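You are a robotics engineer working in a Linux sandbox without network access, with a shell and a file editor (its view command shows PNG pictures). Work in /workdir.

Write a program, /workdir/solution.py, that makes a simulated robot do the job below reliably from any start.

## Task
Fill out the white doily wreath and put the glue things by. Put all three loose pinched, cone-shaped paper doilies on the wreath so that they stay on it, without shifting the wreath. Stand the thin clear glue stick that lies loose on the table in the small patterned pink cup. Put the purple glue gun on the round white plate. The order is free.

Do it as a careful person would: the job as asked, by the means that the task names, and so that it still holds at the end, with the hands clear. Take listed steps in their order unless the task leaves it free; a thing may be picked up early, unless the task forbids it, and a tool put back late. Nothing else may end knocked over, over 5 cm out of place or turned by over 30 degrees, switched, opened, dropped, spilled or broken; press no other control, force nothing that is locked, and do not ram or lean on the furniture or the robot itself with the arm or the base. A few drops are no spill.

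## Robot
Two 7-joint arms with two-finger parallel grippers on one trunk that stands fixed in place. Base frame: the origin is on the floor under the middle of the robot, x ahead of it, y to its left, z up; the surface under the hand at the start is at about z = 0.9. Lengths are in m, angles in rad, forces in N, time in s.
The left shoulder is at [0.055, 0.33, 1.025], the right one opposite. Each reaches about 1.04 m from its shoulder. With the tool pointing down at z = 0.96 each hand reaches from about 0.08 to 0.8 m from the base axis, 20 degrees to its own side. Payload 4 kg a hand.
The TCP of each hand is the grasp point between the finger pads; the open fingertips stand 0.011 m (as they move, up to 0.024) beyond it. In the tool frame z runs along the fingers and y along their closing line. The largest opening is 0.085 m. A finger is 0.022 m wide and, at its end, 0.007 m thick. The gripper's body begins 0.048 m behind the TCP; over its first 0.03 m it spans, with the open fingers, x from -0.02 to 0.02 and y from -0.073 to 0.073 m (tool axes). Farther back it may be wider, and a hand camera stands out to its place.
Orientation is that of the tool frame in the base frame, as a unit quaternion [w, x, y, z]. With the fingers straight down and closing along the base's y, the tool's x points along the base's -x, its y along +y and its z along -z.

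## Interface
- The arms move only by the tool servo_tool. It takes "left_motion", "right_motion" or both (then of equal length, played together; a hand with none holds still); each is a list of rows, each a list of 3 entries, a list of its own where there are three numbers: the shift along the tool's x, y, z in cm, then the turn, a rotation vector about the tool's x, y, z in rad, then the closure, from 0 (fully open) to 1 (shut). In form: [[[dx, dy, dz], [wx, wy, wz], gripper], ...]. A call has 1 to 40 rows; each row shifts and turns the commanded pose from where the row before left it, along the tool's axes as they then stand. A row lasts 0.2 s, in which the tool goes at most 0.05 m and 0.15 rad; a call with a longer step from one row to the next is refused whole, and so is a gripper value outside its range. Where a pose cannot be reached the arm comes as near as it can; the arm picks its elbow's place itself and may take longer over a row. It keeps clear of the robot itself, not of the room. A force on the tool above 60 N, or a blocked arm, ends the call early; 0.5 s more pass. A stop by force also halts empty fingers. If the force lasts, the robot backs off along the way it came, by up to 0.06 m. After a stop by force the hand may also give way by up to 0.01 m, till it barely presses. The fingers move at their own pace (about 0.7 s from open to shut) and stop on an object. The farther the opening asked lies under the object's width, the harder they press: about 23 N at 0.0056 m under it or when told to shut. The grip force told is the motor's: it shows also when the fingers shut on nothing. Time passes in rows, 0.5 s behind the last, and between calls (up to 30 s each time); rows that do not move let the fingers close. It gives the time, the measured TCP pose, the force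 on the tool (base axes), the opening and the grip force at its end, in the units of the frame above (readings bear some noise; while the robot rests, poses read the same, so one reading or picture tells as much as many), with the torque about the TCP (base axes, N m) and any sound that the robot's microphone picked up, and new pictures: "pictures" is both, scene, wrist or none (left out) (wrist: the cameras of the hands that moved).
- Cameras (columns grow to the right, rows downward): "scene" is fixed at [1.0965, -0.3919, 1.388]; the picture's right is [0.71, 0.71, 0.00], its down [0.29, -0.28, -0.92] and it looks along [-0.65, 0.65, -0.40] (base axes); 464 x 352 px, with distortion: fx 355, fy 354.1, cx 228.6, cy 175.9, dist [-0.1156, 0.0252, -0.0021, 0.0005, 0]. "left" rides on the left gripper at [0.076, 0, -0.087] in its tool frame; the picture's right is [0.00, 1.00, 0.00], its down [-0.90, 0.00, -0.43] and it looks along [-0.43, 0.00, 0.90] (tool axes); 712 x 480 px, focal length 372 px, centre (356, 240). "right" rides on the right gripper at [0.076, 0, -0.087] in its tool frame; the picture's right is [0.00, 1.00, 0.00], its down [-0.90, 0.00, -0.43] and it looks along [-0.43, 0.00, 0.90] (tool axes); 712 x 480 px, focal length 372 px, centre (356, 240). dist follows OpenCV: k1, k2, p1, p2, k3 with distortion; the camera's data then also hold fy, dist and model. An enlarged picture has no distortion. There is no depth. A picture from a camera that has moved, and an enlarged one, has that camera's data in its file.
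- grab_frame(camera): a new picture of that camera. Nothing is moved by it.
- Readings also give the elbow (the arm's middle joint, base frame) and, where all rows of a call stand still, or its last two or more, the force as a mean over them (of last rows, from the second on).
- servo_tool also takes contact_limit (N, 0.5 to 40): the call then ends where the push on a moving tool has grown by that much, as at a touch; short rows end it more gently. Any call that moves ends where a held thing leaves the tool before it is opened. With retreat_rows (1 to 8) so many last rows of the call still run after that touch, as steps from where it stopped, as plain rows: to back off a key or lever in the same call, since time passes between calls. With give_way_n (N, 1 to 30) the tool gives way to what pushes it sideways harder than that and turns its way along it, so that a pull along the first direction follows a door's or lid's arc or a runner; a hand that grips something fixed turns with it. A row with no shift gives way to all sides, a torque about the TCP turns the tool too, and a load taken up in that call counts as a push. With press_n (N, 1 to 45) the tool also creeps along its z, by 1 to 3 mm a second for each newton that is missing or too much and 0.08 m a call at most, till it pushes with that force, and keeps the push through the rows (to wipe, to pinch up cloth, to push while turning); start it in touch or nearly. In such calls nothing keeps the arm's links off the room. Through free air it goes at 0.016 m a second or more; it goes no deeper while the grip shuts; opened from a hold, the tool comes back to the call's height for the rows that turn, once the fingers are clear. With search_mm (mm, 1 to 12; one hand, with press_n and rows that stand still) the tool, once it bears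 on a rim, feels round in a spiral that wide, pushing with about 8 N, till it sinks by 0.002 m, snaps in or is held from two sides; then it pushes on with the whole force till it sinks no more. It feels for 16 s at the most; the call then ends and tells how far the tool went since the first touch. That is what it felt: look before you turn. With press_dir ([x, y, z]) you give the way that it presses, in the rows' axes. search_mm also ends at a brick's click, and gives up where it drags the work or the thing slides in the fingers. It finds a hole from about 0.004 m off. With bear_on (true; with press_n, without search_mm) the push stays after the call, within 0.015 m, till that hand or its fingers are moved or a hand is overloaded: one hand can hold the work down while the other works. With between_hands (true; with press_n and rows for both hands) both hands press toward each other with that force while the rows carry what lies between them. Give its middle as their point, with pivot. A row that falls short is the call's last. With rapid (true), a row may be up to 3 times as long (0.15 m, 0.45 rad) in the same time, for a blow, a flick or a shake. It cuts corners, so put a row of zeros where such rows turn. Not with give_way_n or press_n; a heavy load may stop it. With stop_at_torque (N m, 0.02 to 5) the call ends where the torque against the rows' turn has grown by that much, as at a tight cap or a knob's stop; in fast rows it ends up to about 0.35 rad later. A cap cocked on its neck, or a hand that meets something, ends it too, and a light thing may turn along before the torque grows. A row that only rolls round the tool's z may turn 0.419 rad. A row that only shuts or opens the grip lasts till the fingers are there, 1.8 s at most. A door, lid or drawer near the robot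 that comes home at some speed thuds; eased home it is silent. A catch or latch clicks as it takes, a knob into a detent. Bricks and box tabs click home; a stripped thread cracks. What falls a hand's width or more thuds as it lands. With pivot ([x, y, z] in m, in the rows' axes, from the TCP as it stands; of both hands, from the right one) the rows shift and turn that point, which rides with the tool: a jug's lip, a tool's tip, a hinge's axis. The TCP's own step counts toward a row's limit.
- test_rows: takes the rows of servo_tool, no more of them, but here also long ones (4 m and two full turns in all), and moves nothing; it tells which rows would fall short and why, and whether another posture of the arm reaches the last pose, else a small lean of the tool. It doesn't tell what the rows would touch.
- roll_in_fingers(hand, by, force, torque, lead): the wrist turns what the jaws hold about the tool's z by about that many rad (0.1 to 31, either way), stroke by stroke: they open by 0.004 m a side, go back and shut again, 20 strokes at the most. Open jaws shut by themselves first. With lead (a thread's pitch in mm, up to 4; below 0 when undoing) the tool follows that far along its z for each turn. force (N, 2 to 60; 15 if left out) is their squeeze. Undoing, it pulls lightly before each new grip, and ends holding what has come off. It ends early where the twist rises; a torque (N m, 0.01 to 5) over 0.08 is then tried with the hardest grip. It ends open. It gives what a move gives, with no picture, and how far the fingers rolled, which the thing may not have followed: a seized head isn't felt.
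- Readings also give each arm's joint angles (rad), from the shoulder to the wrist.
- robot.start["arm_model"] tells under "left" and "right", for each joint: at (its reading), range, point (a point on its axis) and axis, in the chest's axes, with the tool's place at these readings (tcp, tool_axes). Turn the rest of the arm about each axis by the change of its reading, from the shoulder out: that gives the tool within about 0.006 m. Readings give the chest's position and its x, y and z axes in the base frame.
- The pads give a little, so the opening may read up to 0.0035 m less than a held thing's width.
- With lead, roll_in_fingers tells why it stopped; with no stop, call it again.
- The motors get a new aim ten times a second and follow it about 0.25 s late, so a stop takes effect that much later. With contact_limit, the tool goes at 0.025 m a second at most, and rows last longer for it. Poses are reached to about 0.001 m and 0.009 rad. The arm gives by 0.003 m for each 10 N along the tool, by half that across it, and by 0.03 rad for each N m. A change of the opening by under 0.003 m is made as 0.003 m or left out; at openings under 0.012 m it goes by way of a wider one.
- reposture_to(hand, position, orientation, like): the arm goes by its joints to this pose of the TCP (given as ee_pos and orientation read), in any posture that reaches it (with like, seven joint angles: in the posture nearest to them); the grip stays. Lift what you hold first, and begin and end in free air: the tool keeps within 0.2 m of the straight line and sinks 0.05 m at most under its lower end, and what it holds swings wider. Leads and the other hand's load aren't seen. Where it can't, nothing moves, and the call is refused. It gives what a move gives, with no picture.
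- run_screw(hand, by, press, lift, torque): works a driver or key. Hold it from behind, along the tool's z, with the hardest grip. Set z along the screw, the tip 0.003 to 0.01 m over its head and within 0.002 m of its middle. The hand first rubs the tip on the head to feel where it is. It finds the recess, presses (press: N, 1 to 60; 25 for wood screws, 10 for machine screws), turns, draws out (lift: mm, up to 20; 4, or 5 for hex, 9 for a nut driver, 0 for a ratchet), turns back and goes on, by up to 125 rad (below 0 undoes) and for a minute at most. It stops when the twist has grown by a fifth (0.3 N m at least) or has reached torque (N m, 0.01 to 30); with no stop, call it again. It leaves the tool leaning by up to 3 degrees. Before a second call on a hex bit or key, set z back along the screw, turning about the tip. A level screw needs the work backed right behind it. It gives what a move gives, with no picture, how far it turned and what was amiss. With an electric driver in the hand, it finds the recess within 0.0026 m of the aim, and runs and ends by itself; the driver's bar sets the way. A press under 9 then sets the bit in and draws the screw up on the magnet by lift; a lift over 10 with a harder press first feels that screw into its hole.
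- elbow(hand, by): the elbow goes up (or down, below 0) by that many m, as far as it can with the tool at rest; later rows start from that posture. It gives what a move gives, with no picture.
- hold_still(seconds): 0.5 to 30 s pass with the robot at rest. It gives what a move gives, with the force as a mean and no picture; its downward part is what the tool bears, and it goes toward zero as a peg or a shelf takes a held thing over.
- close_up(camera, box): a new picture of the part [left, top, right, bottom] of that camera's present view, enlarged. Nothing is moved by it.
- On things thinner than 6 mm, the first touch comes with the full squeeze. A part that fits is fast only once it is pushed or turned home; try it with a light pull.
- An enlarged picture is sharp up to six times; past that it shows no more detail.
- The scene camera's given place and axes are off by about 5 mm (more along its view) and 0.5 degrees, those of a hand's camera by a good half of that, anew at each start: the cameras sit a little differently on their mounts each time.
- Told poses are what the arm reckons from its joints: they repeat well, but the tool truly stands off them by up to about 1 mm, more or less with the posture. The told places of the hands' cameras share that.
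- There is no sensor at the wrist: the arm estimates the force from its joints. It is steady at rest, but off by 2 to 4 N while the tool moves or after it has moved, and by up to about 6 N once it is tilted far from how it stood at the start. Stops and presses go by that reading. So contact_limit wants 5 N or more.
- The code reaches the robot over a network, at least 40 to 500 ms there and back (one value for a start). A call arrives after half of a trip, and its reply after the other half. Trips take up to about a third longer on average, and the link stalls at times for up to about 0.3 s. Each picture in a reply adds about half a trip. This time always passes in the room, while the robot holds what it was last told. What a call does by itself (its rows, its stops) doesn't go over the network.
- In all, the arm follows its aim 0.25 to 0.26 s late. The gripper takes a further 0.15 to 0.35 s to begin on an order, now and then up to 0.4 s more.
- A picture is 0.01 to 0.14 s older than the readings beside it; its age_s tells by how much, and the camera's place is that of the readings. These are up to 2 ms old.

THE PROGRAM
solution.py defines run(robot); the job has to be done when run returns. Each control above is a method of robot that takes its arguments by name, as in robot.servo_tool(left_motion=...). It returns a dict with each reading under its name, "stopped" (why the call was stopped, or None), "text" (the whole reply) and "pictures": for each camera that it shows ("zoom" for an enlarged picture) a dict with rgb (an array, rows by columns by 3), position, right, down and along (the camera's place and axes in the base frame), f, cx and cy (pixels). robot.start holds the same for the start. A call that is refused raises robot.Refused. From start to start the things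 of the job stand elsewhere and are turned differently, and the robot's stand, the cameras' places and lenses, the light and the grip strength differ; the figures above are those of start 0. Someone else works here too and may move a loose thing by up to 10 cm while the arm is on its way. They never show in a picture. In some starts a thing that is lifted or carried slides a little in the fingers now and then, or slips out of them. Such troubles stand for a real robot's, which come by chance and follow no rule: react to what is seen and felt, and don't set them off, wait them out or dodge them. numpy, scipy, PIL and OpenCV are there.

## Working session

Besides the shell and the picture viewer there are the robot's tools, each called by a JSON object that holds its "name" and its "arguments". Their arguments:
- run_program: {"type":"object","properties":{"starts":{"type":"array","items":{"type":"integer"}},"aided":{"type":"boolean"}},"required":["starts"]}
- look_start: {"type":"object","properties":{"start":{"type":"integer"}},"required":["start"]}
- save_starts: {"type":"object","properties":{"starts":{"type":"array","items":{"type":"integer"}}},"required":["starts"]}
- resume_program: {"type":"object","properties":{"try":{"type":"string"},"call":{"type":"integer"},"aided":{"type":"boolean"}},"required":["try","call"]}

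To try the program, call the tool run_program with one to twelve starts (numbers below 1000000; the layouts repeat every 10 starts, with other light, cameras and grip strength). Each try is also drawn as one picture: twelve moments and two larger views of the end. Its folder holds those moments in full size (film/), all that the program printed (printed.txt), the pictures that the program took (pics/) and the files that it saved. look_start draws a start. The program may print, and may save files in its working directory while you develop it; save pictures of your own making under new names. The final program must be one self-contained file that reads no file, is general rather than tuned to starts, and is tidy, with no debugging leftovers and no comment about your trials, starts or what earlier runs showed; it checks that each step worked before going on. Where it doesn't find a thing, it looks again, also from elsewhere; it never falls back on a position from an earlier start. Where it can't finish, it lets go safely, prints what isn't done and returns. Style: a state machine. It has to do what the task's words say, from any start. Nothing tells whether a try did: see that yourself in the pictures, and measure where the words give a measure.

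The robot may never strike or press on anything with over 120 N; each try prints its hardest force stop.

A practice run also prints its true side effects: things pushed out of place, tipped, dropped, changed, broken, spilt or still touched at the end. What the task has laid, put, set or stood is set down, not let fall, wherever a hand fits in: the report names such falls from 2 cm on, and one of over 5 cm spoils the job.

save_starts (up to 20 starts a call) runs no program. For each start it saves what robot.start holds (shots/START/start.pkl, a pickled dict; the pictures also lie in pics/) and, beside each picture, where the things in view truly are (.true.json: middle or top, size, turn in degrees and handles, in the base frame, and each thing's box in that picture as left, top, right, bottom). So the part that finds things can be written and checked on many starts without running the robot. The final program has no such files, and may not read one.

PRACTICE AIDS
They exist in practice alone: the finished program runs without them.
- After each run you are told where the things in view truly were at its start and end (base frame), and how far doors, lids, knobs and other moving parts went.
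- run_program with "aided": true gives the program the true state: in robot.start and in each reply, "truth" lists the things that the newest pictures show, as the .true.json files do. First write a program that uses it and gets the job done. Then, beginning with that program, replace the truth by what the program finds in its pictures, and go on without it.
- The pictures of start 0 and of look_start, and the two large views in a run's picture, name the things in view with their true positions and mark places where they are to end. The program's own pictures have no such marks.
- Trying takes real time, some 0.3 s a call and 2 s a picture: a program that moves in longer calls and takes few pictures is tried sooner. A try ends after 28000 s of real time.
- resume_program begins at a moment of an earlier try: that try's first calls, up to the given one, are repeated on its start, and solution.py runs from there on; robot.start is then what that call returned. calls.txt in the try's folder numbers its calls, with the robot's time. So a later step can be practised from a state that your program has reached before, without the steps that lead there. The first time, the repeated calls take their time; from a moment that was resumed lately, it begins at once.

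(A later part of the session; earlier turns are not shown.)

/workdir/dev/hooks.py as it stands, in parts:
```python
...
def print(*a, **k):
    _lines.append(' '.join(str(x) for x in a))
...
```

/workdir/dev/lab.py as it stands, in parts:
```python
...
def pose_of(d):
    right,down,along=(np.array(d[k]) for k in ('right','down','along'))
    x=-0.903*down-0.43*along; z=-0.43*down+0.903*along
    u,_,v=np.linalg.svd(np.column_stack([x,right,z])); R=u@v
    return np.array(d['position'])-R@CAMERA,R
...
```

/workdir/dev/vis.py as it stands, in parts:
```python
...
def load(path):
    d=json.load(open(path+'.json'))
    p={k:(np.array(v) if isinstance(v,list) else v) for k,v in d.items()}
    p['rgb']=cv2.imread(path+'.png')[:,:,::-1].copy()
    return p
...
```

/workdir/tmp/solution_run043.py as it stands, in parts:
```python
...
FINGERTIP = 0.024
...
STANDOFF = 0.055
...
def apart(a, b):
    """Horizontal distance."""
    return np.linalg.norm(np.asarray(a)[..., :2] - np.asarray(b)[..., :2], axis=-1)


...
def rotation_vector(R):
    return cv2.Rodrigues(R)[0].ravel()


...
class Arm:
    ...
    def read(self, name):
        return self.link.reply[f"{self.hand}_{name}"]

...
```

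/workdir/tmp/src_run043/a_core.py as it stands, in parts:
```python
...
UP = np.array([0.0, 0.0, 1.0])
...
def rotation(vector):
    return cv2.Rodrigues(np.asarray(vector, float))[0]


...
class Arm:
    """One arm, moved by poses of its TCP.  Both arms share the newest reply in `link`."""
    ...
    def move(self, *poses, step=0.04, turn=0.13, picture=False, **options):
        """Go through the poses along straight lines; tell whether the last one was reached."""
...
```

View /workdir/tmp/m.png

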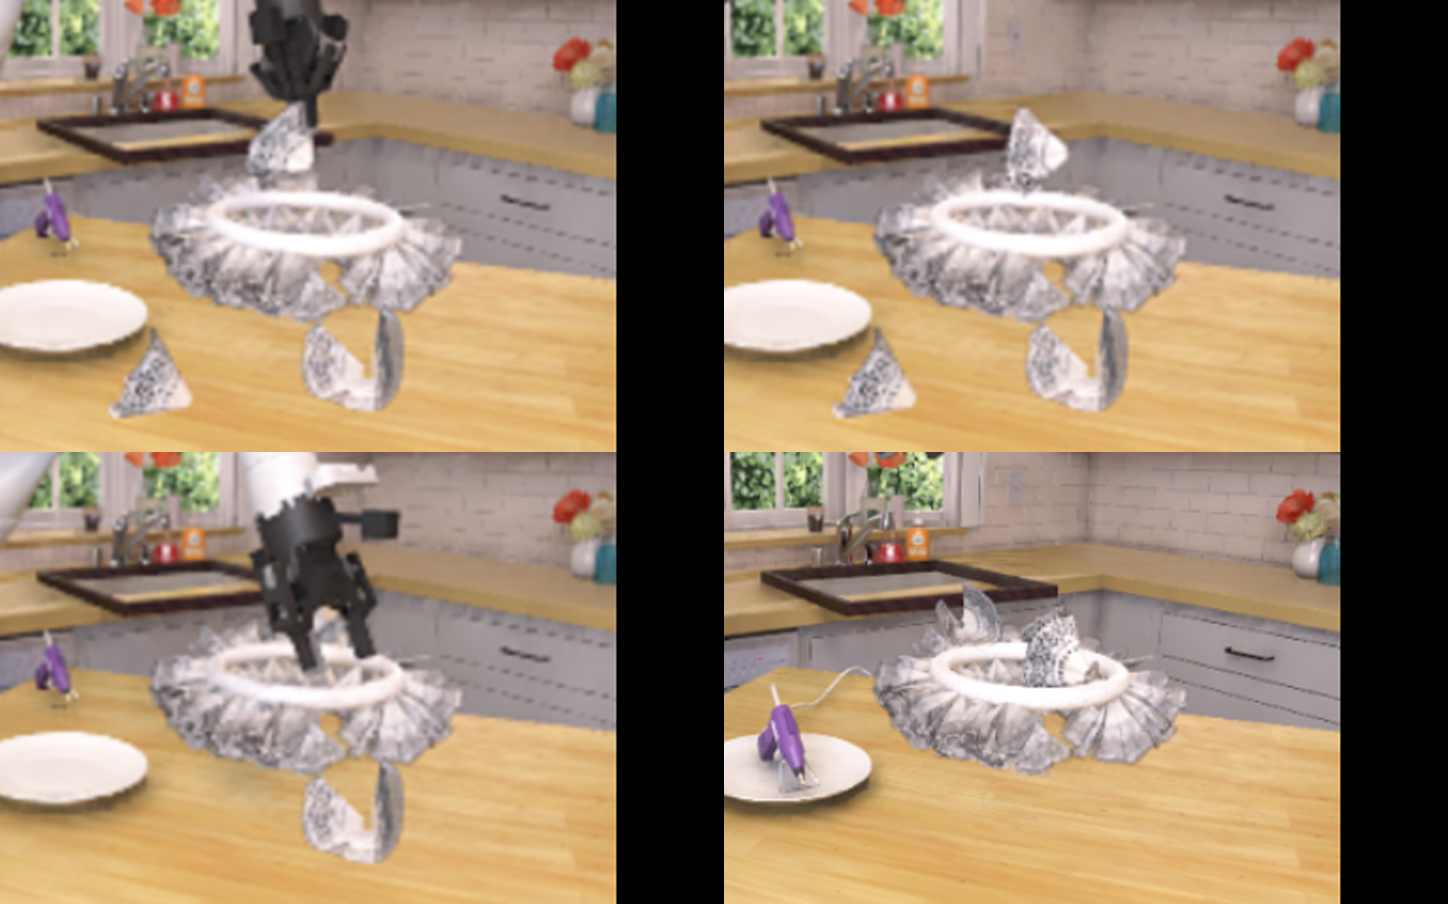

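View /workdir/tmp/e.png

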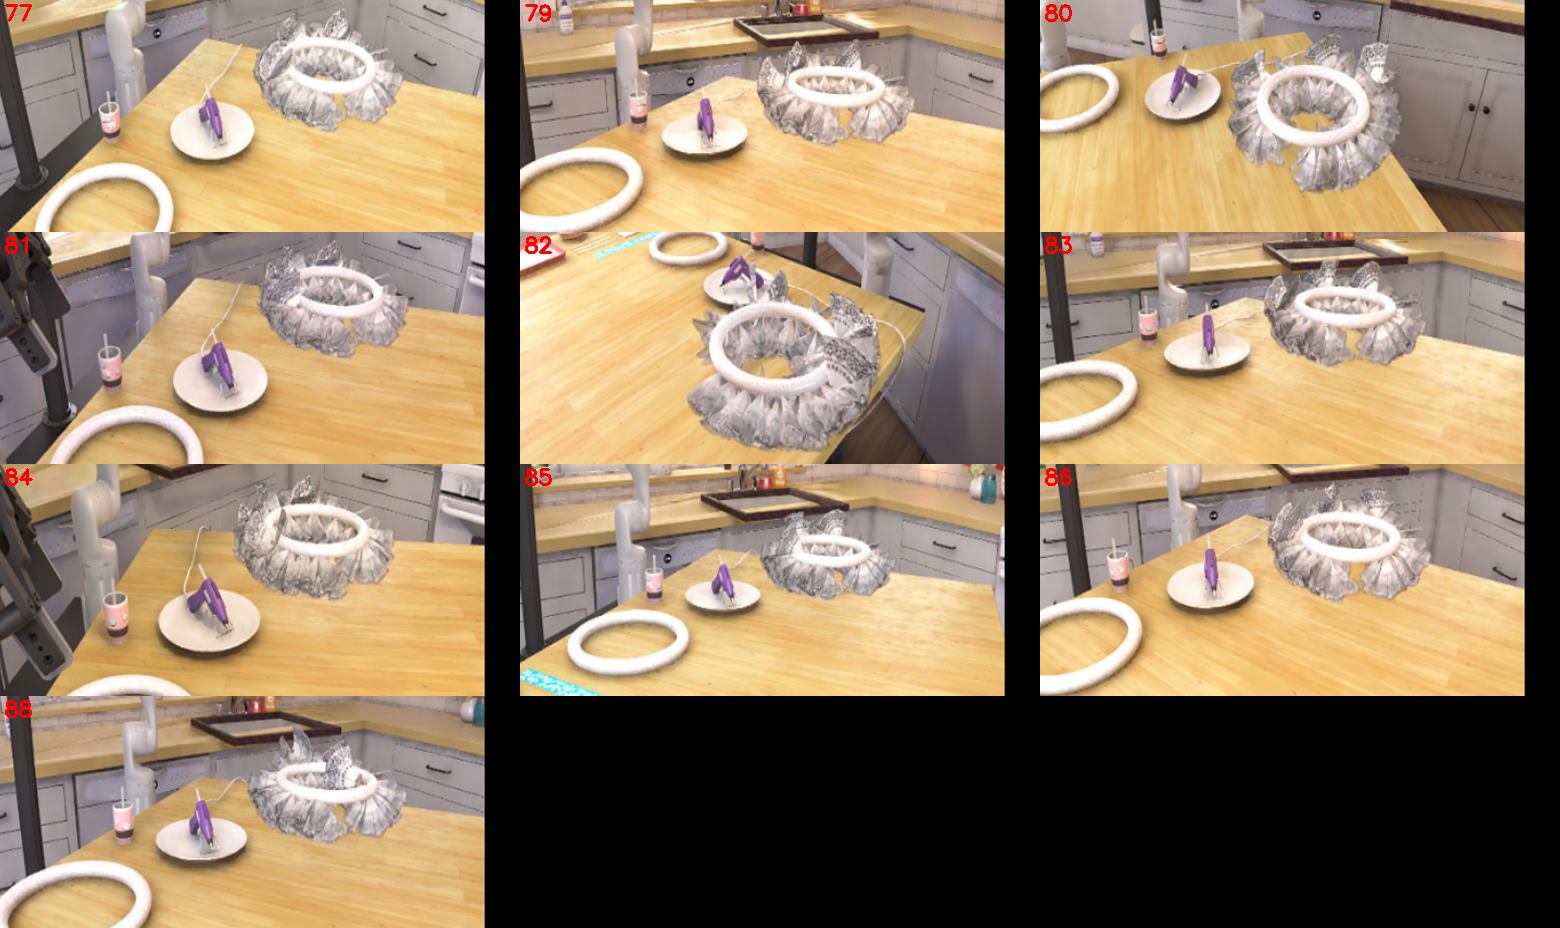

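```bash
cd /workdir && cat > tmp/pinchtab.py <<'E'
exec(open('/workdir/dev/lab.py').read())
T={0:(0.593,0.341),1:(0.593,0.341),2:(0.693,0.391),3:(0.643,0.391),4:(0.593,0.391),5:(0.693,0.441),6:(0.643,0.341),7:(0.643,0.441),8:(0.643,0.341),9:(0.693,0.441)}
D1=np.array([-0.01,-0.293,0])
rows=[]
for d in sorted(glob.glob('runs/015_*')+glob.glob('runs/019_*')+glob.glob('runs/02[01]_*')+glob.glob('runs/04[23]_*')):
    s=int(d.split('start')[1]); W=np.r_[T[s%10],0]
    fs=sorted(glob.glob(d+'/pics/*_left.json')); ps=[pose_of(json.load(open(f))) for f in fs]
    for k in range(1,len(ps)-1):
        (p0,R0),(p,R),(p2,R2)=ps[k-1:k+2]
        if np.linalg.norm(p-p0-STANDOFF*R[:,2])<0.004 and apart(p,W+D1)<0.06 and p[2]<1.02:
            tip=p+FINGERTIP*R[:,2]-W-D1
            turn=np.degrees(rotation_vector(R2@R.T)[2])
            bad=d[5:] in ('021_start76','021_start78','043_start88')
            rows.append((s%10,d[5:],os.path.basename(fs[k])[:3],tip,R,turn,p2-W,bad)); break
rows.sort(key=lambda r:(round(r[3][0]/0.02),r[3][1]))
for l,n,f,tip,R,turn,p2,bad in rows:
    print(l,n,f,'tip',(tip*1000).round().astype(int),'y',R[:,1].round(2),'z',R[:,2].round(2),'turn %4.0f'%turn,'to',(p2*100).round().astype(int),'<<<<' if bad else '')
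E
python3 tmp/pinchtab.py
```

```text
3 020_start63 091 tip [-22 -24 930] y [-0.5  -0.87  0.  ] z [-0.01  0.   -1.  ] turn   -0 to [-10  10 109] 
6 042_start76 089 tip [-15 -24 928] y [ 0.26  0.97 -0.  ] z [ 0.25 -0.07 -0.97] turn  100 to [ -1  15 109] 
1 019_start51 089 tip [-21 -22 930] y [-0.5  -0.87 -0.  ] z [ 0. -0. -1.] turn  -40 to [  1  15 109] 
8 019_start48 145 tip [-19 -20 931] y [0.84 0.48 0.26] z [ 0.22  0.12 -0.97] turn -110 to [-18  -1 133] 
7 021_start67 108 tip [-21 -19 933] y [-0.48 -0.84 -0.26] z [ 0.13  0.22 -0.97] turn   20 to [-12   8 109] 
7 020_start57 088 tip [-20 -18 930] y [0.84 0.48 0.26] z [ 0.23  0.13 -0.97] turn -101 to [-17  -4 133] 
4 015_start24 108 tip [-23 -18 932] y [-0.48 -0.84 -0.26] z [ 0.13  0.23 -0.96] turn   20 to [-11  10 110] 
4 042_start74 103 tip [ -3 -23 947] y [ 0.55 -0.8   0.25] z [-0.09 -0.35 -0.93] turn  100 to [  2  15 110] 
6 015_start26 090 tip [  7 -21 944] y [ 0.48 -0.84  0.26] z [ 0.13 -0.23 -0.96] turn    0 to [  0  15 110] 
0 019_start50 089 tip [  3 -20 950] y [ 0.54 -0.8   0.25] z [-0.09 -0.35 -0.93] turn  100 to [  0  15 110] 
4 020_start64 090 tip [  9 -13 948] y [ 0.32 -0.91  0.25] z [-0.17 -0.32 -0.93] turn   60 to [  0  16 111] 
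6 021_start66 089 tip [ 14 -15 944] y [ 0.48 -0.84  0.26] z [ 0.13 -0.23 -0.96] turn   40 to [  2  15 110] 
1 020_start61 089 tip [ 17 -15 946] y [ 0.48 -0.84  0.26] z [ 0.13 -0.22 -0.97] turn   40 to [  2  15 110] 
4 021_start74 184 tip [ 16 -15 941] y [ 0.25 -0.93  0.26] z [ 0.07 -0.25 -0.97] turn   40 to [  2  15 109] 
3 015_start23 088 tip [ 15 -15 948] y [ 0.48 -0.83  0.26] z [ 0.13 -0.23 -0.96] turn   59 to [  0  15 111] 
8 042_start78 089 tip [ 11 -14 948] y [ 0.48 -0.84  0.26] z [ 0.13 -0.22 -0.97] turn   20 to [  2  15 110] 
8 021_start78 089 tip [ 14 -14 946] y [ 0.48 -0.84  0.26] z [ 0.13 -0.23 -0.97] turn   17 to [  1   9 114] <<<<
5 019_start55 091 tip [ 12 -14 946] y [ 0.48 -0.84  0.26] z [ 0.13 -0.23 -0.96] turn   80 to [  0  15 110] 
7 043_start77 103 tip [ 16 -14 947] y [ 0.25 -0.93  0.26] z [ 0.07 -0.25 -0.97] turn   60 to [ -1  15 110] 
6 019_start46 122 tip [ 15 -14 946] y [ 0.48 -0.84  0.26] z [ 0.13 -0.22 -0.97] turn   60 to [  0  15 111] 
4 019_start54 108 tip [ 16 -14 947] y [ 0.25 -0.93  0.26] z [ 0.07 -0.25 -0.96] turn   40 to [  0  15 111] 
2 043_start82 109 tip [ 11 -14 943] y [ 0.48 -0.84  0.26] z [ 0.13 -0.22 -0.97] turn    0 to [-10  12 111] 
2 020_start62 098 tip [ 13 -13 947] y [ 0.48 -0.84  0.26] z [ 0.13 -0.22 -0.97] turn    0 to [-10  12 111] 
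8 015_start28 088 tip [ 14 -13 945] y [ 0.48 -0.84  0.26] z [ 0.13 -0.22 -0.97] turn   20 to [  0  16 110] 
8 043_start88 103 tip [ 15 -13 940] y [ 0.68 -0.68  0.26] z [ 0.18 -0.18 -0.97] turn   18 to [  1 -10 113] <<<<
6 021_start76 089 tip [ 14 -13 945] y [ 0.25 -0.93  0.26] z [ 0.06 -0.25 -0.97] turn   18 to [  0  12 114] <<<<
8 021_start68 089 tip [ 14 -13 947] y [ 0.48 -0.84  0.26] z [ 0.13 -0.22 -0.97] turn   20 to [  3  15 110] 
3 043_start83 112 tip [ 12 -13 946] y [ 0.25 -0.93  0.26] z [ 0.07 -0.25 -0.97] turn   -0 to [-10  12 111] 
5 021_start75 130 tip [ 13 -12 943] y [ 0.49 -0.84  0.26] z [ 0.13 -0.22 -0.97] turn   79 to [  0  15 110] 
3 021_start73 101 tip [ 13 -12 948] y [ 0.48 -0.84  0.26] z [ 0.13 -0.22 -0.97] turn   20 to [ -1  15 110] 
0 043_start80 088 tip [ 19 -12 945] y [ 0.48 -0.84  0.26] z [ 0.13 -0.22 -0.97] turn   20 to [  3  15 110] 
5 043_start85 181 tip [ 15 -12 946] y [ 0.49 -0.83  0.26] z [ 0.13 -0.23 -0.97] turn   -0 to [-11  10 111] 
9 015_start29 094 tip [ 15 -12 946] y [ 0.49 -0.83  0.26] z [ 0.13 -0.22 -0.97] turn   -0 to [-12  10 111] 
9 020_start59 085 tip [ 15 -12 948] y [ 0.48 -0.84  0.26] z [ 0.13 -0.23 -0.97] turn   -0 to [-12  10 111] 
1 021_start71 089 tip [ 15 -12 948] y [ 0.48 -0.84  0.26] z [ 0.13 -0.23 -0.97] turn    0 to [  2  16 110] 
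9 021_start69 092 tip [ 18 -12 949] y [ 0.42 -0.87  0.25] z [ 0.34 -0.1  -0.93] turn    0 to [ -1  15 110] 
4 043_start84 103 tip [ 15 -12 947] y [ 0.48 -0.84  0.26] z [ 0.13 -0.23 -0.97] turn    0 to [  0  16 111] 
1 043_start81 088 tip [ 15 -12 949] y [ 0.48 -0.84  0.26] z [ 0.13 -0.22 -0.97] turn    0 to [  0  15 111] 
2 021_start72 112 tip [ 17 -12 948] y [ 0.19 -0.95  0.25] z [ 0.31 -0.19 -0.93] turn    0 to [-12  10 111] 
0 021_start70 098 tip [ 13 -11 949] y [ 0.25 -0.93  0.26] z [ 0.07 -0.25 -0.97] turn   20 to [  0  16 111] 
6 020_start56 089 tip [ 15 -11 948] y [ 0.25 -0.93  0.25] z [ 0.06 -0.25 -0.97] turn   40 to [  0  15 111] 
7 015_start27 089 tip [ 21 -11 945] y [ 0.93 -0.26  0.26] z [ 0.25 -0.07 -0.97] turn    0 to [  0  15 110] 
0 015_start30 087 tip [ 16 -10 948] y [ 0.48 -0.84  0.26] z [ 0.13 -0.22 -0.97] turn   -0 to [  0  16 111] 
7 019_start47 116 tip [ 17 -10 947] y [ 0.49 -0.83  0.26] z [ 0.13 -0.23 -0.97] turn   40 to [  0  16 111] 
3 019_start53 091 tip [ 16  -9 946] y [ 0.49 -0.83  0.26] z [ 0.13 -0.22 -0.97] turn   40 to [ -1  16 111] 
9 019_start49 093 tip [ 19  -9 946] y [ 0.42 -0.87  0.25] z [ 0.35 -0.1  -0.93] turn   40 to [ -1  15 111] 
2 015_start32 087 tip [ 18  -7 947] y [ 0.64 -0.73  0.25] z [ 0.36 -0.01 -0.93] turn   -0 to [  0  15 110] 
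2 019_start52 089 tip [ 22  -7 947] y [ 0.43 -0.87  0.25] z [ 0.35 -0.1  -0.93] turn   20 to [ -1  15 110] 
9 043_start79 111 tip [ 21  -6 944] y [ 0.93 -0.25  0.26] z [ 0.26 -0.07 -0.96] turn   -0 to [-12  10 111] 
1 015_start31 087 tip [ 22  -4 949] y [ 0.64 -0.73  0.25] z [ 0.36 -0.   -0.93] turn    0 to [ -1  15 111] 
5 015_start25 108 tip [ 22  -4 948] y [ 0.64 -0.73  0.25] z [ 0.36 -0.01 -0.93] turn   20 to [ -1  15 110] 
0 020_start60 099 tip [ 16  -4 944] y [ 0.5  -0.86 -0.  ] z [ 0.22  0.13 -0.97] turn   -0 to [  0  14 110] 
8 020_start58 089 tip [ 19  -4 943] y [ 0.26 -0.96  0.  ] z [ 0.25  0.07 -0.97] turn   -0 to [  0  15 110] 
6 043_start86 088 tip [ 16  -1 944] y [ 0.5  -0.87 -0.  ] z [ 0.22  0.13 -0.97] turn    0 to [  3  15 110] 
5 020_start65 121 tip [ 17   1 944] y [ 0.5  -0.86 -0.01] z [ 0.22  0.14 -0.97] turn   -0 to [-13   8 110] 
```

```bash
cd /workdir && for d in runs/02[2-9]_* runs/03*_* runs/04[01]_*; do echo "== $d $(wc -l < $d/printed.txt) $(ls $d | tr '\n' ' ')"; done | cut -c1-140; for d in runs/03[0-9]_* runs/04[01]_*; do echo "== $d"; head -c 700 $d/printed.txt; done
```

```text
== runs/022_start78 67 calls.txt film film.png pics printed.txt solution.py 
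== runs/023_start78 2 calls.txt film film.png pics printed.txt solution.py 
== runs/024_start78 9 calls.txt film film.png pics printed.txt solution.py 
== runs/025_start78 11 calls.txt film film.png printed.txt solution.py 
== runs/026_start78 8 calls.txt film film.png printed.txt solution.py 
== runs/027_start78 12 calls.txt film film.png pics printed.txt solution.py 
== runs/028_start78 1 calls.txt film film.png pics printed.txt solution.py sweep.json 
== runs/029_start78 11 calls.txt film film.png printed.txt solution.py 
== runs/030_start78 8 calls.txt film film.png pics printed.txt solution.py 
== runs/031_start78 26 calls.txt film film.png pics printed.txt solution.py 
== runs/032_start78 2 calls.txt film film.png printed.txt solution.py 
== runs/033_start76 8 calls.txt film film.png pics printed.txt solution.py 
== runs/034_start76 313 calls.txt film film.png pics printed.txt solution.py 
== runs/035_start78 276 calls.txt film film.png printed.txt solution.py 
== runs/036_start76 15 calls.txt film film.png pics printed.txt solution.py 
== runs/037_start68 2 calls.txt film film.png printed.txt solution.py 
== runs/038_start76 8 calls.txt film film.png pics printed.txt solution.py 
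== runs/039_start78 2 calls.txt film film.png printed.txt solution.py 
== runs/040_start78 1 calls.txt film film.png printed.txt solution.py 
== runs/041_start76 1 calls.txt film film.png printed.txt solution.py 
== runs/030_start78
[0.673, 0.319, 1.096] [[0.633, 0.3, 1.116], [0.642, 0.345, 1.064], [0.66, 0.361, 1.055], [0.634, 0.287, 1.099]] 1.154
[0.56, 0.295, 1.0] [[0.542, 0.34, 1.005], [0.606, 0.316, 1.006], [0.618, 0.295, 1.01], [0.547, 0.342, 0.984]] 1.052
[0.56, 0.295, 1.0] [[0.542, 0.34, 1.005], [0.606, 0.316, 1.006], [0.618, 0.295, 1.01], [0.547, 0.342, 0.984]] 1.052
[0.56, 0.295, 1.0] [[0.542, 0.34, 1.005], [0.606, 0.316, 1.006], [0.618, 0.295, 1.01], [0.547, 0.342, 0.984]] 1.052
[0.56, 0.295, 1.0] [[0.542, 0.34, 1.005], [0.606, 0.316, 1.006], [0.618, 0.295, 1.01], [0.547, 0.342, 0.984]] 1.052
[0.56, 0.295, 1.0] [[0.542, 0.34, 1.005], [0.606, 0.316, 1.006], [0.618, 0.295, 1.01], [0.547, 0.342, 0.984]] 1.052
[0== runs/031_start78
start [0. 0. 0.] [-2.2, -4.2, 5.2] [0.51, 0.44, 0.03] stopped in r 0.0043 [-0.028 -0.014 -0.048] [-0.045 -0.041  0.    -0.067  0.019 -0.052 -0.059  0.029 -0.076 -0.057
 -0.044 -0.013]
-y [ 0. -0.  0.] [-1.2, -1.2, 4.2] [0.53, 0.44, 0.03] stopped in r 0.0035 [-0.028 -0.014 -0.049] [-0.045 -0.041  0.    -0.067  0.018 -0.053 -0.059  0.029 -0.076 -0.056
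 -0.044 -0.014]
  back [0. 0. 0.] [-2.0, -0.5, 4.5] [0.42, 0.37, 0.06]  0.0041 [-0.028 -0.014 -0.048] [-0.045 -0.041  0.    -0.067  0.018 -0.052 -0.058  0.029 -0.076 -0.056
 -0.044 -0.014]
+y [ 0.001  0.035 -0.003] [-1.7, 0.2, 0.1] [-0.1, -0.3, 0.13]  0.0012 [-0.021 -0.011 -0.051] [-0.051 -0.032 -0.005 -0.05   0.03  -0.063 -0.036  0.036 -0.085 -0== runs/032_start78
1 0.581 1.104 at [ 0.58  -0.006  1.106] [ 0.17 -0.33 -0.93] [3.0, -3.7, 2.1] stopped in row 13 (left hand): the arm was blocked 0.0017
passes 2
== runs/033_start76
[0.639, 0.445, 1.066] [[0.59, 0.443, 1.097], [0.63, 0.489, 1.04], [0.651, 0.488, 1.027], [0.586, 0.441, 1.081]] 1.132 0.27
[0.64, 0.443, 1.064] [[0.59, 0.451, 1.093], [0.641, 0.487, 1.038], [0.662, 0.482, 1.025], [0.587, 0.45, 1.077]] 1.129 0.27
[0.639, 0.441, 1.062] [[0.591, 0.456, 1.09], [0.647, 0.484, 1.036], [0.667, 0.476, 1.024], [0.588, 0.455, 1.074]] 1.127 0.26
[0.638, 0.439, 1.06] [[0.593, 0.461, 1.089], [0.652, 0.481, 1.034], [0.671, 0.47, 1.022], [0.59, 0.461, 1.073]] 1.125 0.26
[0.637, 0.437, 1.058] [[0.596, 0.465, 1.087], [0.657, 0.477, 1.032], [0.674, 0.463, 1.019], [0.592, 0.466, 1.071]] 1.123 0.25
[0.635, 0.436, 1.057] [[0.602, 0.473, 1.086], [0.664, 0.469, 1.03], [0.677, 0.45== runs/034_start76
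stuck at [0.639 0.457 1.137] stopped in row 34 (left hand): the arm was blocked; the commanded pose is now the measured one 0.0017
    stop [ 0.002  0.001 -0.001] [2.1, -3.5, -0.7] 0.0017 : the force on the tool changed by as much
    stop [ 0.002  0.002 -0.001] [2.7, -3.5, -0.1] 0.0017 : the force on the tool changed by as much
    stop [ 0.002  0.002 -0.001] [0.9, -2.1, 0.0] 0.0017 : the force on the tool changed by as much
    stop [ 0.002  0.002 -0.001] [-0.1, -2.4, -0.3] 0.0017 : the force on the tool changed by as much
    stop [ 0.002  0.002 -0.001] [0.4, -2.0, -1.0] 0.0017 : the force on the tool changed by as much
    stop [ 0.002  0.002 -0.001] [2.4, -1.8, -0.4] 0.0017 : the force == runs/035_start78
stuck at [ 0.58  -0.006  1.106] stopped in row 13 (left hand): the arm was blocked; the commanded pose is now the measured one 0.0017
    stop [-0.  0.  0.] [0.2, -0.7, 0.2] 0.0017 : the force on the tool changed by as much
    stop [0. 0. 0.] [2.5, -0.3, 0.7] 0.0017 : the force on the tool changed by as much
    stop [-0.  0.  0.] [1.6, 0.5, 0.1] 0.0017 : the force on the tool changed by as much
    stop [-0.  0. -0.] [0.4, 0.2, -0.4] 0.0017 : the force on the tool changed by as much
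    stop [-0.  0. -0.] [2.0, 0.1, 1.2] 0.0017 : the force on the tool changed by as much
    stop [-0.001 -0.     0.   ] [0.7, -0.6, 1.8] 0.0017 : the force on the tool changed by as much
    stop [-0.001 -0.  == runs/036_start76
start stuck 0.0017 [-10. -26.  45.] [0.625, 0.461, 1.084] t 205
twist stuck 0.0017 [-10. -25.  45.] [0.631, 0.465, 1.084] t 210
untwist stuck 0.0017 [-10. -25.  45.] [0.626, 0.459, 1.085] t 215
   moved [10.  1. -0.] 
side stuck 0.0017 [-11. -25.  45.] [0.633, 0.462, 1.085] t 219
   moved [ 0.  0. 10.] 
push stuck 0.0017 [-11. -25.  45.] [0.634, 0.457, 1.074] t 223
   moved [  2.   1. -12.] 
pull stuck 0.0017 [-11. -25.  45.] [0.632, 0.458, 1.084] t 227
   moved [ 3.  2. -1.] 
pry stuck 0.0017 [-12. -25.  45.] [0.633, 0.456, 1.085] t 231
   open 0.0123 [ -7. -22.  49.] [0.639, 0.454, 1.082]
regrip stuck 0.0017 [ -7. -25.  47.] [0.637, 0.457, 1.083] t 237
   open 0.0123 [ -3. -20.  51.] [0.64== runs/037_start68
from [0.644 0.041 1.03 ] 0.0016
passes 50 t 162 {16: 50}
== runs/038_start76
goal calls 5 t 227 [0.638 0.403 1.129] 0.0017 [-11.6, 20.0, -8.0] [0.624, 0.407, 1.081] [[0.643, 0.341, 0.958]] 
goal calls 6 t 261 [0.664 0.419 1.127] 0.0017 [0.6, -2.9, -0.7] [0.652, 0.421, 1.077] [[0.643, 0.341, 0.958]] ): the force on the 
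goal calls 6 t 292 [0.67  0.417 1.107] 0.0017 [1.0, -3.7, -0.6] [0.654, 0.419, 1.067] [[0.643, 0.341, 0.958]] ): the force on the 
held t 296 [0.67  0.418 1.107] 0.0017 [-0.4, -0.2, -1.4] [0.654, 0.421, 1.066] [[0.643, 0.341, 0.958]] 
open t 298 [0.67  0.418 1.107] 0.0344 [-0.3, -0.2, -1.4] [0.662, 0.418, 1.06] [[0.643, 0.341, 0.958]] 
back t 301 [0.659 0.435 1.174] 0.0344 [-0.7, 0.2, -1.6] [0.675, 0.415, 1.044] [[0.643, 0.341, 0.958]] 
later t 312 [0.== runs/039_start78
from [ 0.594 -0.052  1.025] 0.0017
passes 50 t 172 {17: 50}
== runs/040_start78
0.0017 26.9 [0.0017, 0.0017, 0.0017, 0.0017, 0.0017, 0.0017, 0.0017, 0.0017, 0.0017, 0.0017, 0.0017, 0.0017, 0.0017, 0.0017, 0.0017, 0.0017]
== runs/041_start76
0.0017 41.4 [0.0017, 0.0017, 0.0017, 0.0017, 0.0017, 0.0017, 0.0017, 0.0017, 0.0017, 0.0017, 0.0017, 0.0017, 0.0017, 0.0017, 0.0017, 0.0017]
```

```bash
cd /workdir && for r in 032_start78 033_start76 038_start76 030_start78 037_start68; do echo "== $r"; cat runs/$r/printed.txt | cut -c1-200; echo "--"; awk '/^def run/{p=1} p' runs/$r/solution.py | tail -32; done
```

```text
== 032_start78
1 0.581 1.104 at [ 0.58  -0.006  1.106] [ 0.17 -0.33 -0.93] [3.0, -3.7, 2.1] stopped in row 13 (left hand): the arm was blocked 0.0017
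passes 2
--
def run(robot):
    link = SimpleNamespace(robot=robot, reply=robot.start)
    arm = Arm(link, "left")
    arm.closure = 1.0
    p, R = arm.pose
    R1 = rotation(np.radians(20) * UP) @ R
    arm.move((np.array([0.62, 0.1, 1.14]), R1), step=0.018)
    rng = np.random.default_rng(2)
    for k in range(160):
        x, z = rng.uniform(0.5, 0.6), rng.uniform(1.10, 1.14)
        a, b = (0.12, -0.05) if k % 2 == 0 else (-0.05, 0.12)
        ok = arm.move((np.array([x, a, z]), R1), (np.array([x, b, z]), R1), step=0.017)
        if not ok or arm.stopped:
            print(k, "%.3f %.3f" % (x, z), "at", np.round(arm.position, 3), np.round(arm.frame[:, 2], 2), arm.read("contact_force"), (arm.stopped or "")[:50], arm.width)
            break
    print("passes", k + 1)
== 033_start76
[0.639, 0.445, 1.066] [[0.59, 0.443, 1.097], [0.63, 0.489, 1.04], [0.651, 0.488, 1.027], [0.586, 0.441, 1.081]] 1.132 0.27
[0.64, 0.443, 1.064] [[0.59, 0.451, 1.093], [0.641, 0.487, 1.038], [0.662, 0.482, 1.025], [0.587, 0.45, 1.077]] 1.129 0.27
[0.639, 0.441, 1.062] [[0.591, 0.456, 1.09], [0.647, 0.484, 1.036], [0.667, 0.476, 1.024], [0.588, 0.455, 1.074]] 1.127 0.26
[0.638, 0.439, 1.06] [[0.593, 0.461, 1.089], [0.652, 0.481, 1.034], [0.671, 0.47, 1.022], [0.59, 0.461, 1.073]] 1.125 0.26
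[0.637, 0.437, 1.058] [[0.596, 0.465, 1.087], [0.657, 0.477, 1.032], [0.674, 0.463, 1.019], [0.592, 0.466, 1.071]] 1.123 0.25
[0.635, 0.436, 1.057] [[0.602, 0.473, 1.086], [0.664, 0.469, 1.03], [0.677, 0.452, 1.017], [0.599, 0.474, 1.07]] 1.122 0.25
[0.635, 0.436, 1.057] [[0.602, 0.473, 1.086], [0.664, 0.469, 1.03], [0.677, 0.452, 1.017], [0.599, 0.474, 1.07]] 1.122 0.25
[0.635, 0.436, 1.057] [[0.602, 0.473, 1.086], [0.664, 0.469, 1.03], [0.677, 0.452, 1.017], [0.599, 0.474, 1.07]] 1.122 0.25
--
def run(robot):
    for k in range(8):
        r = robot.grab_frame(camera="scene")
        t = max((t for t in r["truth"] if t["name"] == "pinched doily"), key=lambda t: t["centre"][2])
        print(t["centre"], t["own_corners"], t["top_z"], t["lies_open"])
        if k in (0, 7): robot.close_up(camera="scene", box=[290, 110, 390, 190])
        robot.hold_still(seconds=0.5 if k < 4 else 10)
== 038_start76
goal calls 5 t 227 [0.638 0.403 1.129] 0.0017 [-11.6, 20.0, -8.0] [0.624, 0.407, 1.081] [[0.643, 0.341, 0.958]] 
goal calls 6 t 261 [0.664 0.419 1.127] 0.0017 [0.6, -2.9, -0.7] [0.652, 0.421, 1.077] [[0.643, 0.341, 0.958]] ): the force on the 
goal calls 6 t 292 [0.67  0.417 1.107] 0.0017 [1.0, -3.7, -0.6] [0.654, 0.419, 1.067] [[0.643, 0.341, 0.958]] ): the force on the 
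held t 296 [0.67  0.418 1.107] 0.0017 [-0.4, -0.2, -1.4] [0.654, 0.421, 1.066] [[0.643, 0.341, 0.958]] 
open t 298 [0.67  0.418 1.107] 0.0344 [-0.3, -0.2, -1.4] [0.662, 0.418, 1.06] [[0.643, 0.341, 0.958]] 
back t 301 [0.659 0.435 1.174] 0.0344 [-0.7, 0.2, -1.6] [0.675, 0.415, 1.044] [[0.643, 0.341, 0.958]] 
later t 312 [0.659 0.435 1.174] 0.0344 [-1.1, 0.6, -1.7] [0.686, 0.411, 1.032] [[0.643, 0.341, 0.958]] 
later t 344 [0.659 0.435 1.174] 0.0344 [-1.1, 0.5, -1.7] [0.686, 0.411, 1.032] [[0.643, 0.341, 0.958]] 
--
def run(robot):
    link = SimpleNamespace(robot=robot, reply=robot.start)
    arm = Arm(link, "left")
    arm.closure = 1.0
    def show(tag):
        r = robot.grab_frame(camera="scene")
        d = max((t for t in r["truth"] if t["name"] == "pinched doily"), key=lambda t: t["centre"][2])
        w = [t["centre"] for t in r["truth"] if t["name"] == "doily wreath"]
        print(tag, "t %.0f" % link.reply["t"], np.round(arm.position, 3), arm.width, arm.read("contact_force"), d["centre"], w, (arm.stopped or "")[28:48])
    p, R = arm.pose
    for goal in ([0.64, 0.40, 1.13], [0.645, 0.49, 1.10], [0.65, 0.495, 1.056]):
        for k in range(6):
            ok = arm.move((np.array(goal), R), step=0.0015, turn=0.01, contact_limit=30)
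            if ok or k == 5: show("goal calls %d" % (k + 1)); break
    link.reply = robot.hold_still(seconds=3); show("held")
    arm.grip(0.034); show("open")
    arm.move((arm.position - 0.07 * R[:, 2], R), step=0.015); show("back")
    for s in (10, 30):
        link.reply = robot.hold_still(seconds=s); show("later")
== 030_start78
[0.673, 0.319, 1.096] [[0.633, 0.3, 1.116], [0.642, 0.345, 1.064], [0.66, 0.361, 1.055], [0.634, 0.287, 1.099]] 1.154
[0.56, 0.295, 1.0] [[0.542, 0.34, 1.005], [0.606, 0.316, 1.006], [0.618, 0.295, 1.01], [0.547, 0.342, 0.984]] 1.052
[0.56, 0.295, 1.0] [[0.542, 0.34, 1.005], [0.606, 0.316, 1.006], [0.618, 0.295, 1.01], [0.547, 0.342, 0.984]] 1.052
[0.56, 0.295, 1.0] [[0.542, 0.34, 1.005], [0.606, 0.316, 1.006], [0.618, 0.295, 1.01], [0.547, 0.342, 0.984]] 1.052
[0.56, 0.295, 1.0] [[0.542, 0.34, 1.005], [0.606, 0.316, 1.006], [0.618, 0.295, 1.01], [0.547, 0.342, 0.984]] 1.052
[0.56, 0.295, 1.0] [[0.542, 0.34, 1.005], [0.606, 0.316, 1.006], [0.618, 0.295, 1.01], [0.547, 0.342, 0.984]] 1.052
[0.56, 0.295, 1.0] [[0.542, 0.34, 1.005], [0.606, 0.316, 1.006], [0.618, 0.295, 1.01], [0.547, 0.342, 0.984]] 1.052
[0.56, 0.295, 1.0] [[0.542, 0.34, 1.005], [0.606, 0.316, 1.006], [0.618, 0.295, 1.01], [0.547, 0.342, 0.984]] 1.052
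--
def run(robot):
    link = SimpleNamespace(robot=robot, reply=robot.start)
    arm = Arm(link, "left")
    arm.closure = 1.0
    for k in range(8):
        r = robot.grab_frame(camera="scene")
        t = max((t for t in r["truth"] if t["name"] == "pinched doily"), key=lambda t: t["centre"][2])
        print(t["centre"], t["own_corners"], t["top_z"])
        if k in (0, 1): robot.close_up(camera="scene", box=[280, 80, 380, 160])
        robot.hold_still(seconds=0.5 if k < 4 else 10)
== 037_start68
from [0.644 0.041 1.03 ] 0.0016
passes 50 t 162 {16: 50}
--
def run(robot):
    link = SimpleNamespace(robot=robot, reply=robot.start)
    arm = Arm(link, "left")
    arm.closure = 1.0
    p, R = arm.pose
    t0 = link.reply["t"]
    print("from", np.round(p, 3), arm.width)
    arm.move((np.array([0.6, 0.1, 1.12]), R), step=0.018)
    rng = np.random.default_rng(2)
    widths = []
    for k in range(50):
        x, z = rng.uniform(0.5, 0.6), rng.uniform(1.10, 1.13)
        a, b = (0.12, -0.05) if k % 2 == 0 else (-0.05, 0.12)
        ok = arm.move((np.array([x, a, z]), R), (np.array([x, b, z]), R), step=0.017)
        widths.append(int(round(arm.width * 1e4)))
        if not ok or arm.stopped:
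            print("STUCK at", np.round(arm.position, 3), (arm.stopped or "")[:50])
            break
    print("passes", k + 1, "t %.0f" % (link.reply["t"] - t0), dict(Counter(widths)))
```

```bash
cd /workdir && sed -n '/^def run(robot)/,$p' runs/036_start76/solution.py | head -40; cat runs/036_start76/printed.txt | tail -5; python3 - <<'E'
core=open('/workdir/src/a_core.py').read()
open('/workdir/solution.py','w').write(core+'''

def run(robot):
    link = SimpleNamespace(robot=robot, reply=robot.start)
    arm = Arm(link, "left")
    arm.closure = 1.0
    p, R = arm.pose
    home = np.array([0.6, 0.06, 1.12])
    arm.move((home, R), step=0.018)
    turned = lambda a: rotation(np.radians(a) * UP) @ R
    def free(a):
        for goal in (home + [0.0, 0.03, 0], home):
            if not arm.move((goal, turned(a)), step=0.01, contact_limit=12):
                return False
        return True
    def angle():
        return np.degrees(rotation_vector(arm.frame @ R.T)[2])
    def doily():
        r = robot.grab_frame(camera="scene")
        t = max((t for t in r["truth"] if t["name"] == "pinched doily"), key=lambda t: t["centre"][2])
        return np.round((np.array(t["own_corners"]) - t["centre"]) * 1000).astype(int).tolist()
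    print("0", doily())
    events = 0
    for a in list(range(0, -41, -5)) + list(range(0, 37, 2)) + list(range(40, 81, 5)):
        arm.move((home, turned(a)), step=0.01, turn=0.1)
        if free(a):
            print(a, end=" ok; ")
            continue
        events += 1
        print("\\nSTUCK at", a, "angle %.1f" % angle(), (arm.stopped or "")[28:60], arm.read("moment"), doily())
        for b in (a - 10, a - 25, a - 45, a + 25, a + 45):
            ok = arm.move((arm.position, turned(b)), turn=0.05)
            f = arm.read("contact_force"), arm.read("moment")
            done = free(b)
            print("   turn to", b, ok, "angle %.1f" % angle(), f, "free" if done else "stuck", arm.width, doily())
            if done:
                break
        else:
            break
        if events > 3:
            break
''')
E
```

```text
def run(robot):
    link = SimpleNamespace(robot=robot, reply=robot.start)
    arm = Arm(link, "left")
    arm.closure = 1.0
    def rel():
        r = robot.grab_frame(camera="scene")
        d = max((t for t in r["truth"] if t["name"] == "pinched doily"), key=lambda t: t["centre"][2])
        return np.round((np.array(d["centre"]) - arm.position) @ arm.frame * 1000), d["centre"]
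    def free(tag):
        p, R = arm.pose
        ok = arm.move((p + [0, -0.025, 0], R), step=0.01, contact_limit=8)
        print(tag, "FREE" if ok else "stuck", arm.width, *rel(), "t %.0f" % link.reply["t"])
        return ok
    def twist(a):
        p, R = arm.pose
        arm.move((p, R @ rotation([0, 0, a])), turn=0.05, stop_at_torque=1.0)
    def along(v, limit):
        p, R = arm.pose
        arm.move((p + R @ np.array(v), R), step=0.002, contact_limit=limit)
        print("   moved", np.round((arm.position - p) @ R * 1000), (arm.stopped or "")[28:50])
    def regrip(o):
        arm.grip(o); print("   open", arm.width, *rel()); arm.grip(0)
    actions = dict(twist=lambda: twist(0.25), untwist=lambda: twist(-0.25), pull=lambda: along([0, 0, -0.01], 35),
                   push=lambda: along([0, 0, 0.01], 35), side=lambda: along([0.01, 0, 0], 35),
                   pry=lambda: along([0, 0.01, 0], 30), regrip=lambda: regrip(0.012))
    if free("start"): return
    for name in ORDER:
        actions[name]()
        if free(name): return
ORDER = ["twist", "untwist", "side", "push", "pull", "pry", "regrip", "regrip"]
pry stuck 0.0017 [-12. -25.  45.] [0.633, 0.456, 1.085] t 231
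   open 0.0123 [ -7. -22.  49.] [0.639, 0.454, 1.082]
regrip stuck 0.0017 [ -7. -25.  47.] [0.637, 0.457, 1.083] t 237
   open 0.0123 [ -3. -20.  51.] [0.644, 0.454, 1.08]
regrip stuck 0.0017 [ -5. -24.  48.] [0.637, 0.456, 1.081] t 243
```

{"name": "resume_program", "arguments": {"try": "021_start78", "call": 69, "aided": true}}

```text
start 78: the program ran to its end; ended at 394 s after 123 calls; force stops 0; side effects: cone is still touched; picture: runs/044_start78/film.png
truly, at the start (base frame, m): pinched doily middle [0.633, 0.048, 0.919], its own corners [[0.605, 0.024, 0.962], [0.608, 0.092, 0.921], [0.619, 0.102, 0.906], [0.598, 0.022, 0.954]], 33% lying open; doily wreath middle [0.643, 0.341, 0.958], turned 0.0 degrees; pinched doily middle [0.6, -0.055, 0.922], its own corners [[0.566, -0.006, 0.932], [0.584, -0.1, 0.942], [0.584, -0.108, 0.929], [0.57, -0.009, 0.942]], 24% lying open; pinched doily middle [0.758, 0.048, 0.917], its own corners [[0.787, 0.021, 0.951], [0.717, 0.015, 0.906], [0.706, 0.026, 0.913], [0.799, 0.02, 0.942]], 32% lying open; glue stick middle [0.244, 0.126, 0.903], turned 100.0 degrees; candle cup top [0.258, 0.009, 0.904], turned 60.0 degrees; hot glue gun middle [0.278, 0.328, 0.92], turned -40.0 degrees; side plate middle [0.43, 0.06, 0.91], turned 0.0 degrees; glue stick in the gun middle [0.275, 0.33, 0.969], slid to 0.0 (shut 0.0, open 0.036); small cup middle [0.258, 0.009, 0.935], turned 60.0 degrees; bare foam ring middle [0.35, -0.24, 0.913], turned 0.0 degrees
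truly, at the end (base frame, m): pinched doily middle [0.59, 0.072, 1.074], its own corners [[0.597, 0.04, 1.122], [0.539, 0.072, 1.071], [0.538, 0.084, 1.048], [0.591, 0.032, 1.11]], 30% lying open; doily wreath middle [0.643, 0.341, 0.958], turned 0.0 degrees; pinched doily middle [0.6, -0.055, 0.922], its own corners [[0.566, -0.006, 0.932], [0.584, -0.1, 0.942], [0.584, -0.108, 0.929], [0.57, -0.009, 0.942]], 24% lying open; pinched doily middle [0.758, 0.048, 0.917], its own corners [[0.787, 0.021, 0.951], [0.717, 0.015, 0.906], [0.706, 0.026, 0.913], [0.799, 0.02, 0.942]], 32% lying open; glue stick middle [0.258, 0.001, 0.955], turned -69.0 degrees; candle cup top [0.258, 0.009, 0.904], turned 60.0 degrees; hot glue gun middle [0.278, 0.328, 0.92], turned -40.0 degrees; side plate middle [0.43, 0.06, 0.91], turned 0.0 degrees; spare ribbon middle [0.405, -0.43, 0.9], its own corners [[0.584, -0.454, 0.9], [0.585, -0.416, 0.9], [0.226, -0.406, 0.9], [0.225, -0.444, 0.9]], 100% lying open; glue drip tile middle [0.385, -0.53, 0.903], turned 0.0 degrees; coral ribbon spool middle [0.255, -0.535, 0.913], turned 30.0 degrees; bare foam ring middle [0.35, -0.24, 0.913], turned 0.0 degrees; wooden craft stick middle [0.54, -0.5, 0.901], turned -2.0 degrees; wooden craft stick middle [0.54, -0.527, 0.901], turned 0.0 degrees; jar of pearl beads middle [0.46, -0.65, 0.935], turned 0.0 degrees; wooden craft stick middle [0.54, -0.554, 0.901], turned 2.0 degrees
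truly, parts that move: glue stick in the gun slides from 0 (shut) to 36 (open) mm: 0 at the start, 0 to 0 on the way, 0 at the end
ee 0.0017 [[7, -29, 50], [-52, -2, -3], [-52, 9, -27], [-1, -39, 38]]

STUCK at 16 angle 14.9 : the force on the tool changed  [-0.08, -0.01, 0.1] [[-19, -30, 47], [-43, 28, -10], [-33, 38, -32], [-29, -32, 33]]
   turn to 6 True angle 5.9 ([-0.6, 1.0, 1.3], [0.04, 0.04, 0.13]) stuck 0.0017 [[-22, -28, 46], [-39, 34, -8], [-28, 44, -30], [-33, -29, 33]]
   turn to -9 True angle -9.7 ([0.1, -1.2, 3.1], [0.09, -0.12, 0.65]) stuck 0.0017 [[-32, -22, 44], [-28, 43, -10], [-14, 50, -32], [-41, -20, 29]]
   turn to -29 True angle -30.0 ([0.2, 1.7, -1.7], [0.34, -0.16, 0.27]) stuck 0.0017 [[-38, -12, 42], [-14, 49, -11], [3, 51, -32], [-46, -7, 28]]
   turn to 41 False angle 42.9 ([5.7, -1.6, 3.5], [-0.15, -0.22, -0.09]) stuck 0.0017 [[-5, -33, 47], [-50, 15, -6], [-46, 27, -29], [-14, -39, 34]]
   turn to 61 True angle 61.4 ([-0.7, 0.6, 1.0], [-0.01, 0.1, 0.06]) free 0.0017 [[5, -31, 49], [-51, 3, -3], [-51, 15, -27], [-3, -40, 37]]

STUCK at 18 angle 16.7 : the force on the tool changed  [0.18, -0.05, 0.06] [[-17, -30, 46], [-43, 28, -9], [-34, 39, -31], [-27, -33, 32]]
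   turn to 8 True angle 6.7 ([2.1, 0.0, 0.3], [0.1, 0.0, 0.54]) stuck 0.0017 [[-22, -29, 45], [-38, 34, -9], [-27, 44, -30], [-33, -30, 31]]
   turn to -7 True angle -7.3 ([2.6, -3.5, 2.2], [0.13, -0.18, 0.62]) stuck 0.0017 [[-30, -24, 43], [-30, 42, -9], [-16, 50, -30], [-40, -23, 29]]
   turn to -27 True angle -26.5 ([1.7, -2.0, 3.2], [0.06, -0.23, 0.59]) stuck 0.0017 [[-39, -15, 40], [-13, 49, -8], [4, 53, -29], [-47, -10, 26]]
   turn to 43 True angle 42.7 ([1.0, -2.7, 2.4], [0.11, -0.26, 0.16]) free 0.0017 [[0, -34, 47], [-51, 6, -7], [-49, 19, -30], [-9, -41, 34]]

STUCK at 20 angle 18.4  [-0.04, -0.4, 0.18] [[-19, -31, 46], [-44, 26, -14], [-34, 36, -35], [-27, -34, 32]]
   turn to 10 True angle 9.7 ([5.7, -6.9, 2.6], [-0.06, -0.35, 0.4]) stuck 0.0017 [[-24, -30, 42], [-38, 35, -9], [-26, 45, -30], [-33, -31, 29]]
   turn to -5 True angle -5.1 ([2.3, -1.8, 1.2], [-0.14, -0.18, 0.44]) stuck 0.0017 [[-32, -25, 41], [-28, 42, -10], [-14, 50, -29], [-40, -24, 27]]
   turn to -25 True angle -25.8 ([3.1, -3.9, 2.8], [0.27, -0.28, 0.62]) stuck 0.0017 [[-41, -13, 39], [-14, 49, -11], [3, 52, -29], [-48, -11, 24]]
   turn to 45 True angle 45.3 ([-5.2, 1.0, 0.1], [0.01, -0.04, -0.06]) stuck 0.0017 [[-4, -36, 45], [-49, 15, -5], [-45, 29, -26], [-13, -41, 33]]
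   turn to 65 True angle 64.7 ([1.6, 0.0, 0.1], [0.03, -0.06, 0.02]) stuck 0.0017 [[7, -32, 48], [-51, 0, -3], [-52, 12, -25], [1, -41, 37]]
```

```bash
cd /workdir && cp tmp/solution_run043.py solution.py
```

```text
(no output)
```

```bash
cd /workdir && cat runs/044_start78/printed.txt | head -3 | cut -c1-400; grep -h '   plan' runs/019_*/log.txt runs/015_*/log.txt | sed -E 's/\[ +/[/g' | awk '{print}' | sed -E 's/^ +plan (\[[^]]*\]) (\[[^]]*\]).*(score.*)/\1 \2 \3/' | head -70
```

```text
0 [[-24, -21, 49], [-30, 42, -7], [-19, 48, -30], [-36, -20, 36]]
0 ok; -5 ok; -10 ok; -15 ok; -20 ok; -25 ok; -30 ok; -35 ok; -40 ok; 0 ok; 2 ok; 4 ok; 6 ok; 8 ok; 10 ok; 12 ok; 
STUCK at 14 angle 13.7 : the force on the tool changed  [-0.16, -0.11, -0.04] [[-17, -26, 50], [-38, 34, -6], [-30, 42, -30], [-29, -28, 37]]grep: runs/019_*/log.txt: No such file or directory
grep: runs/015_*/log.txt: No such file or directory
```

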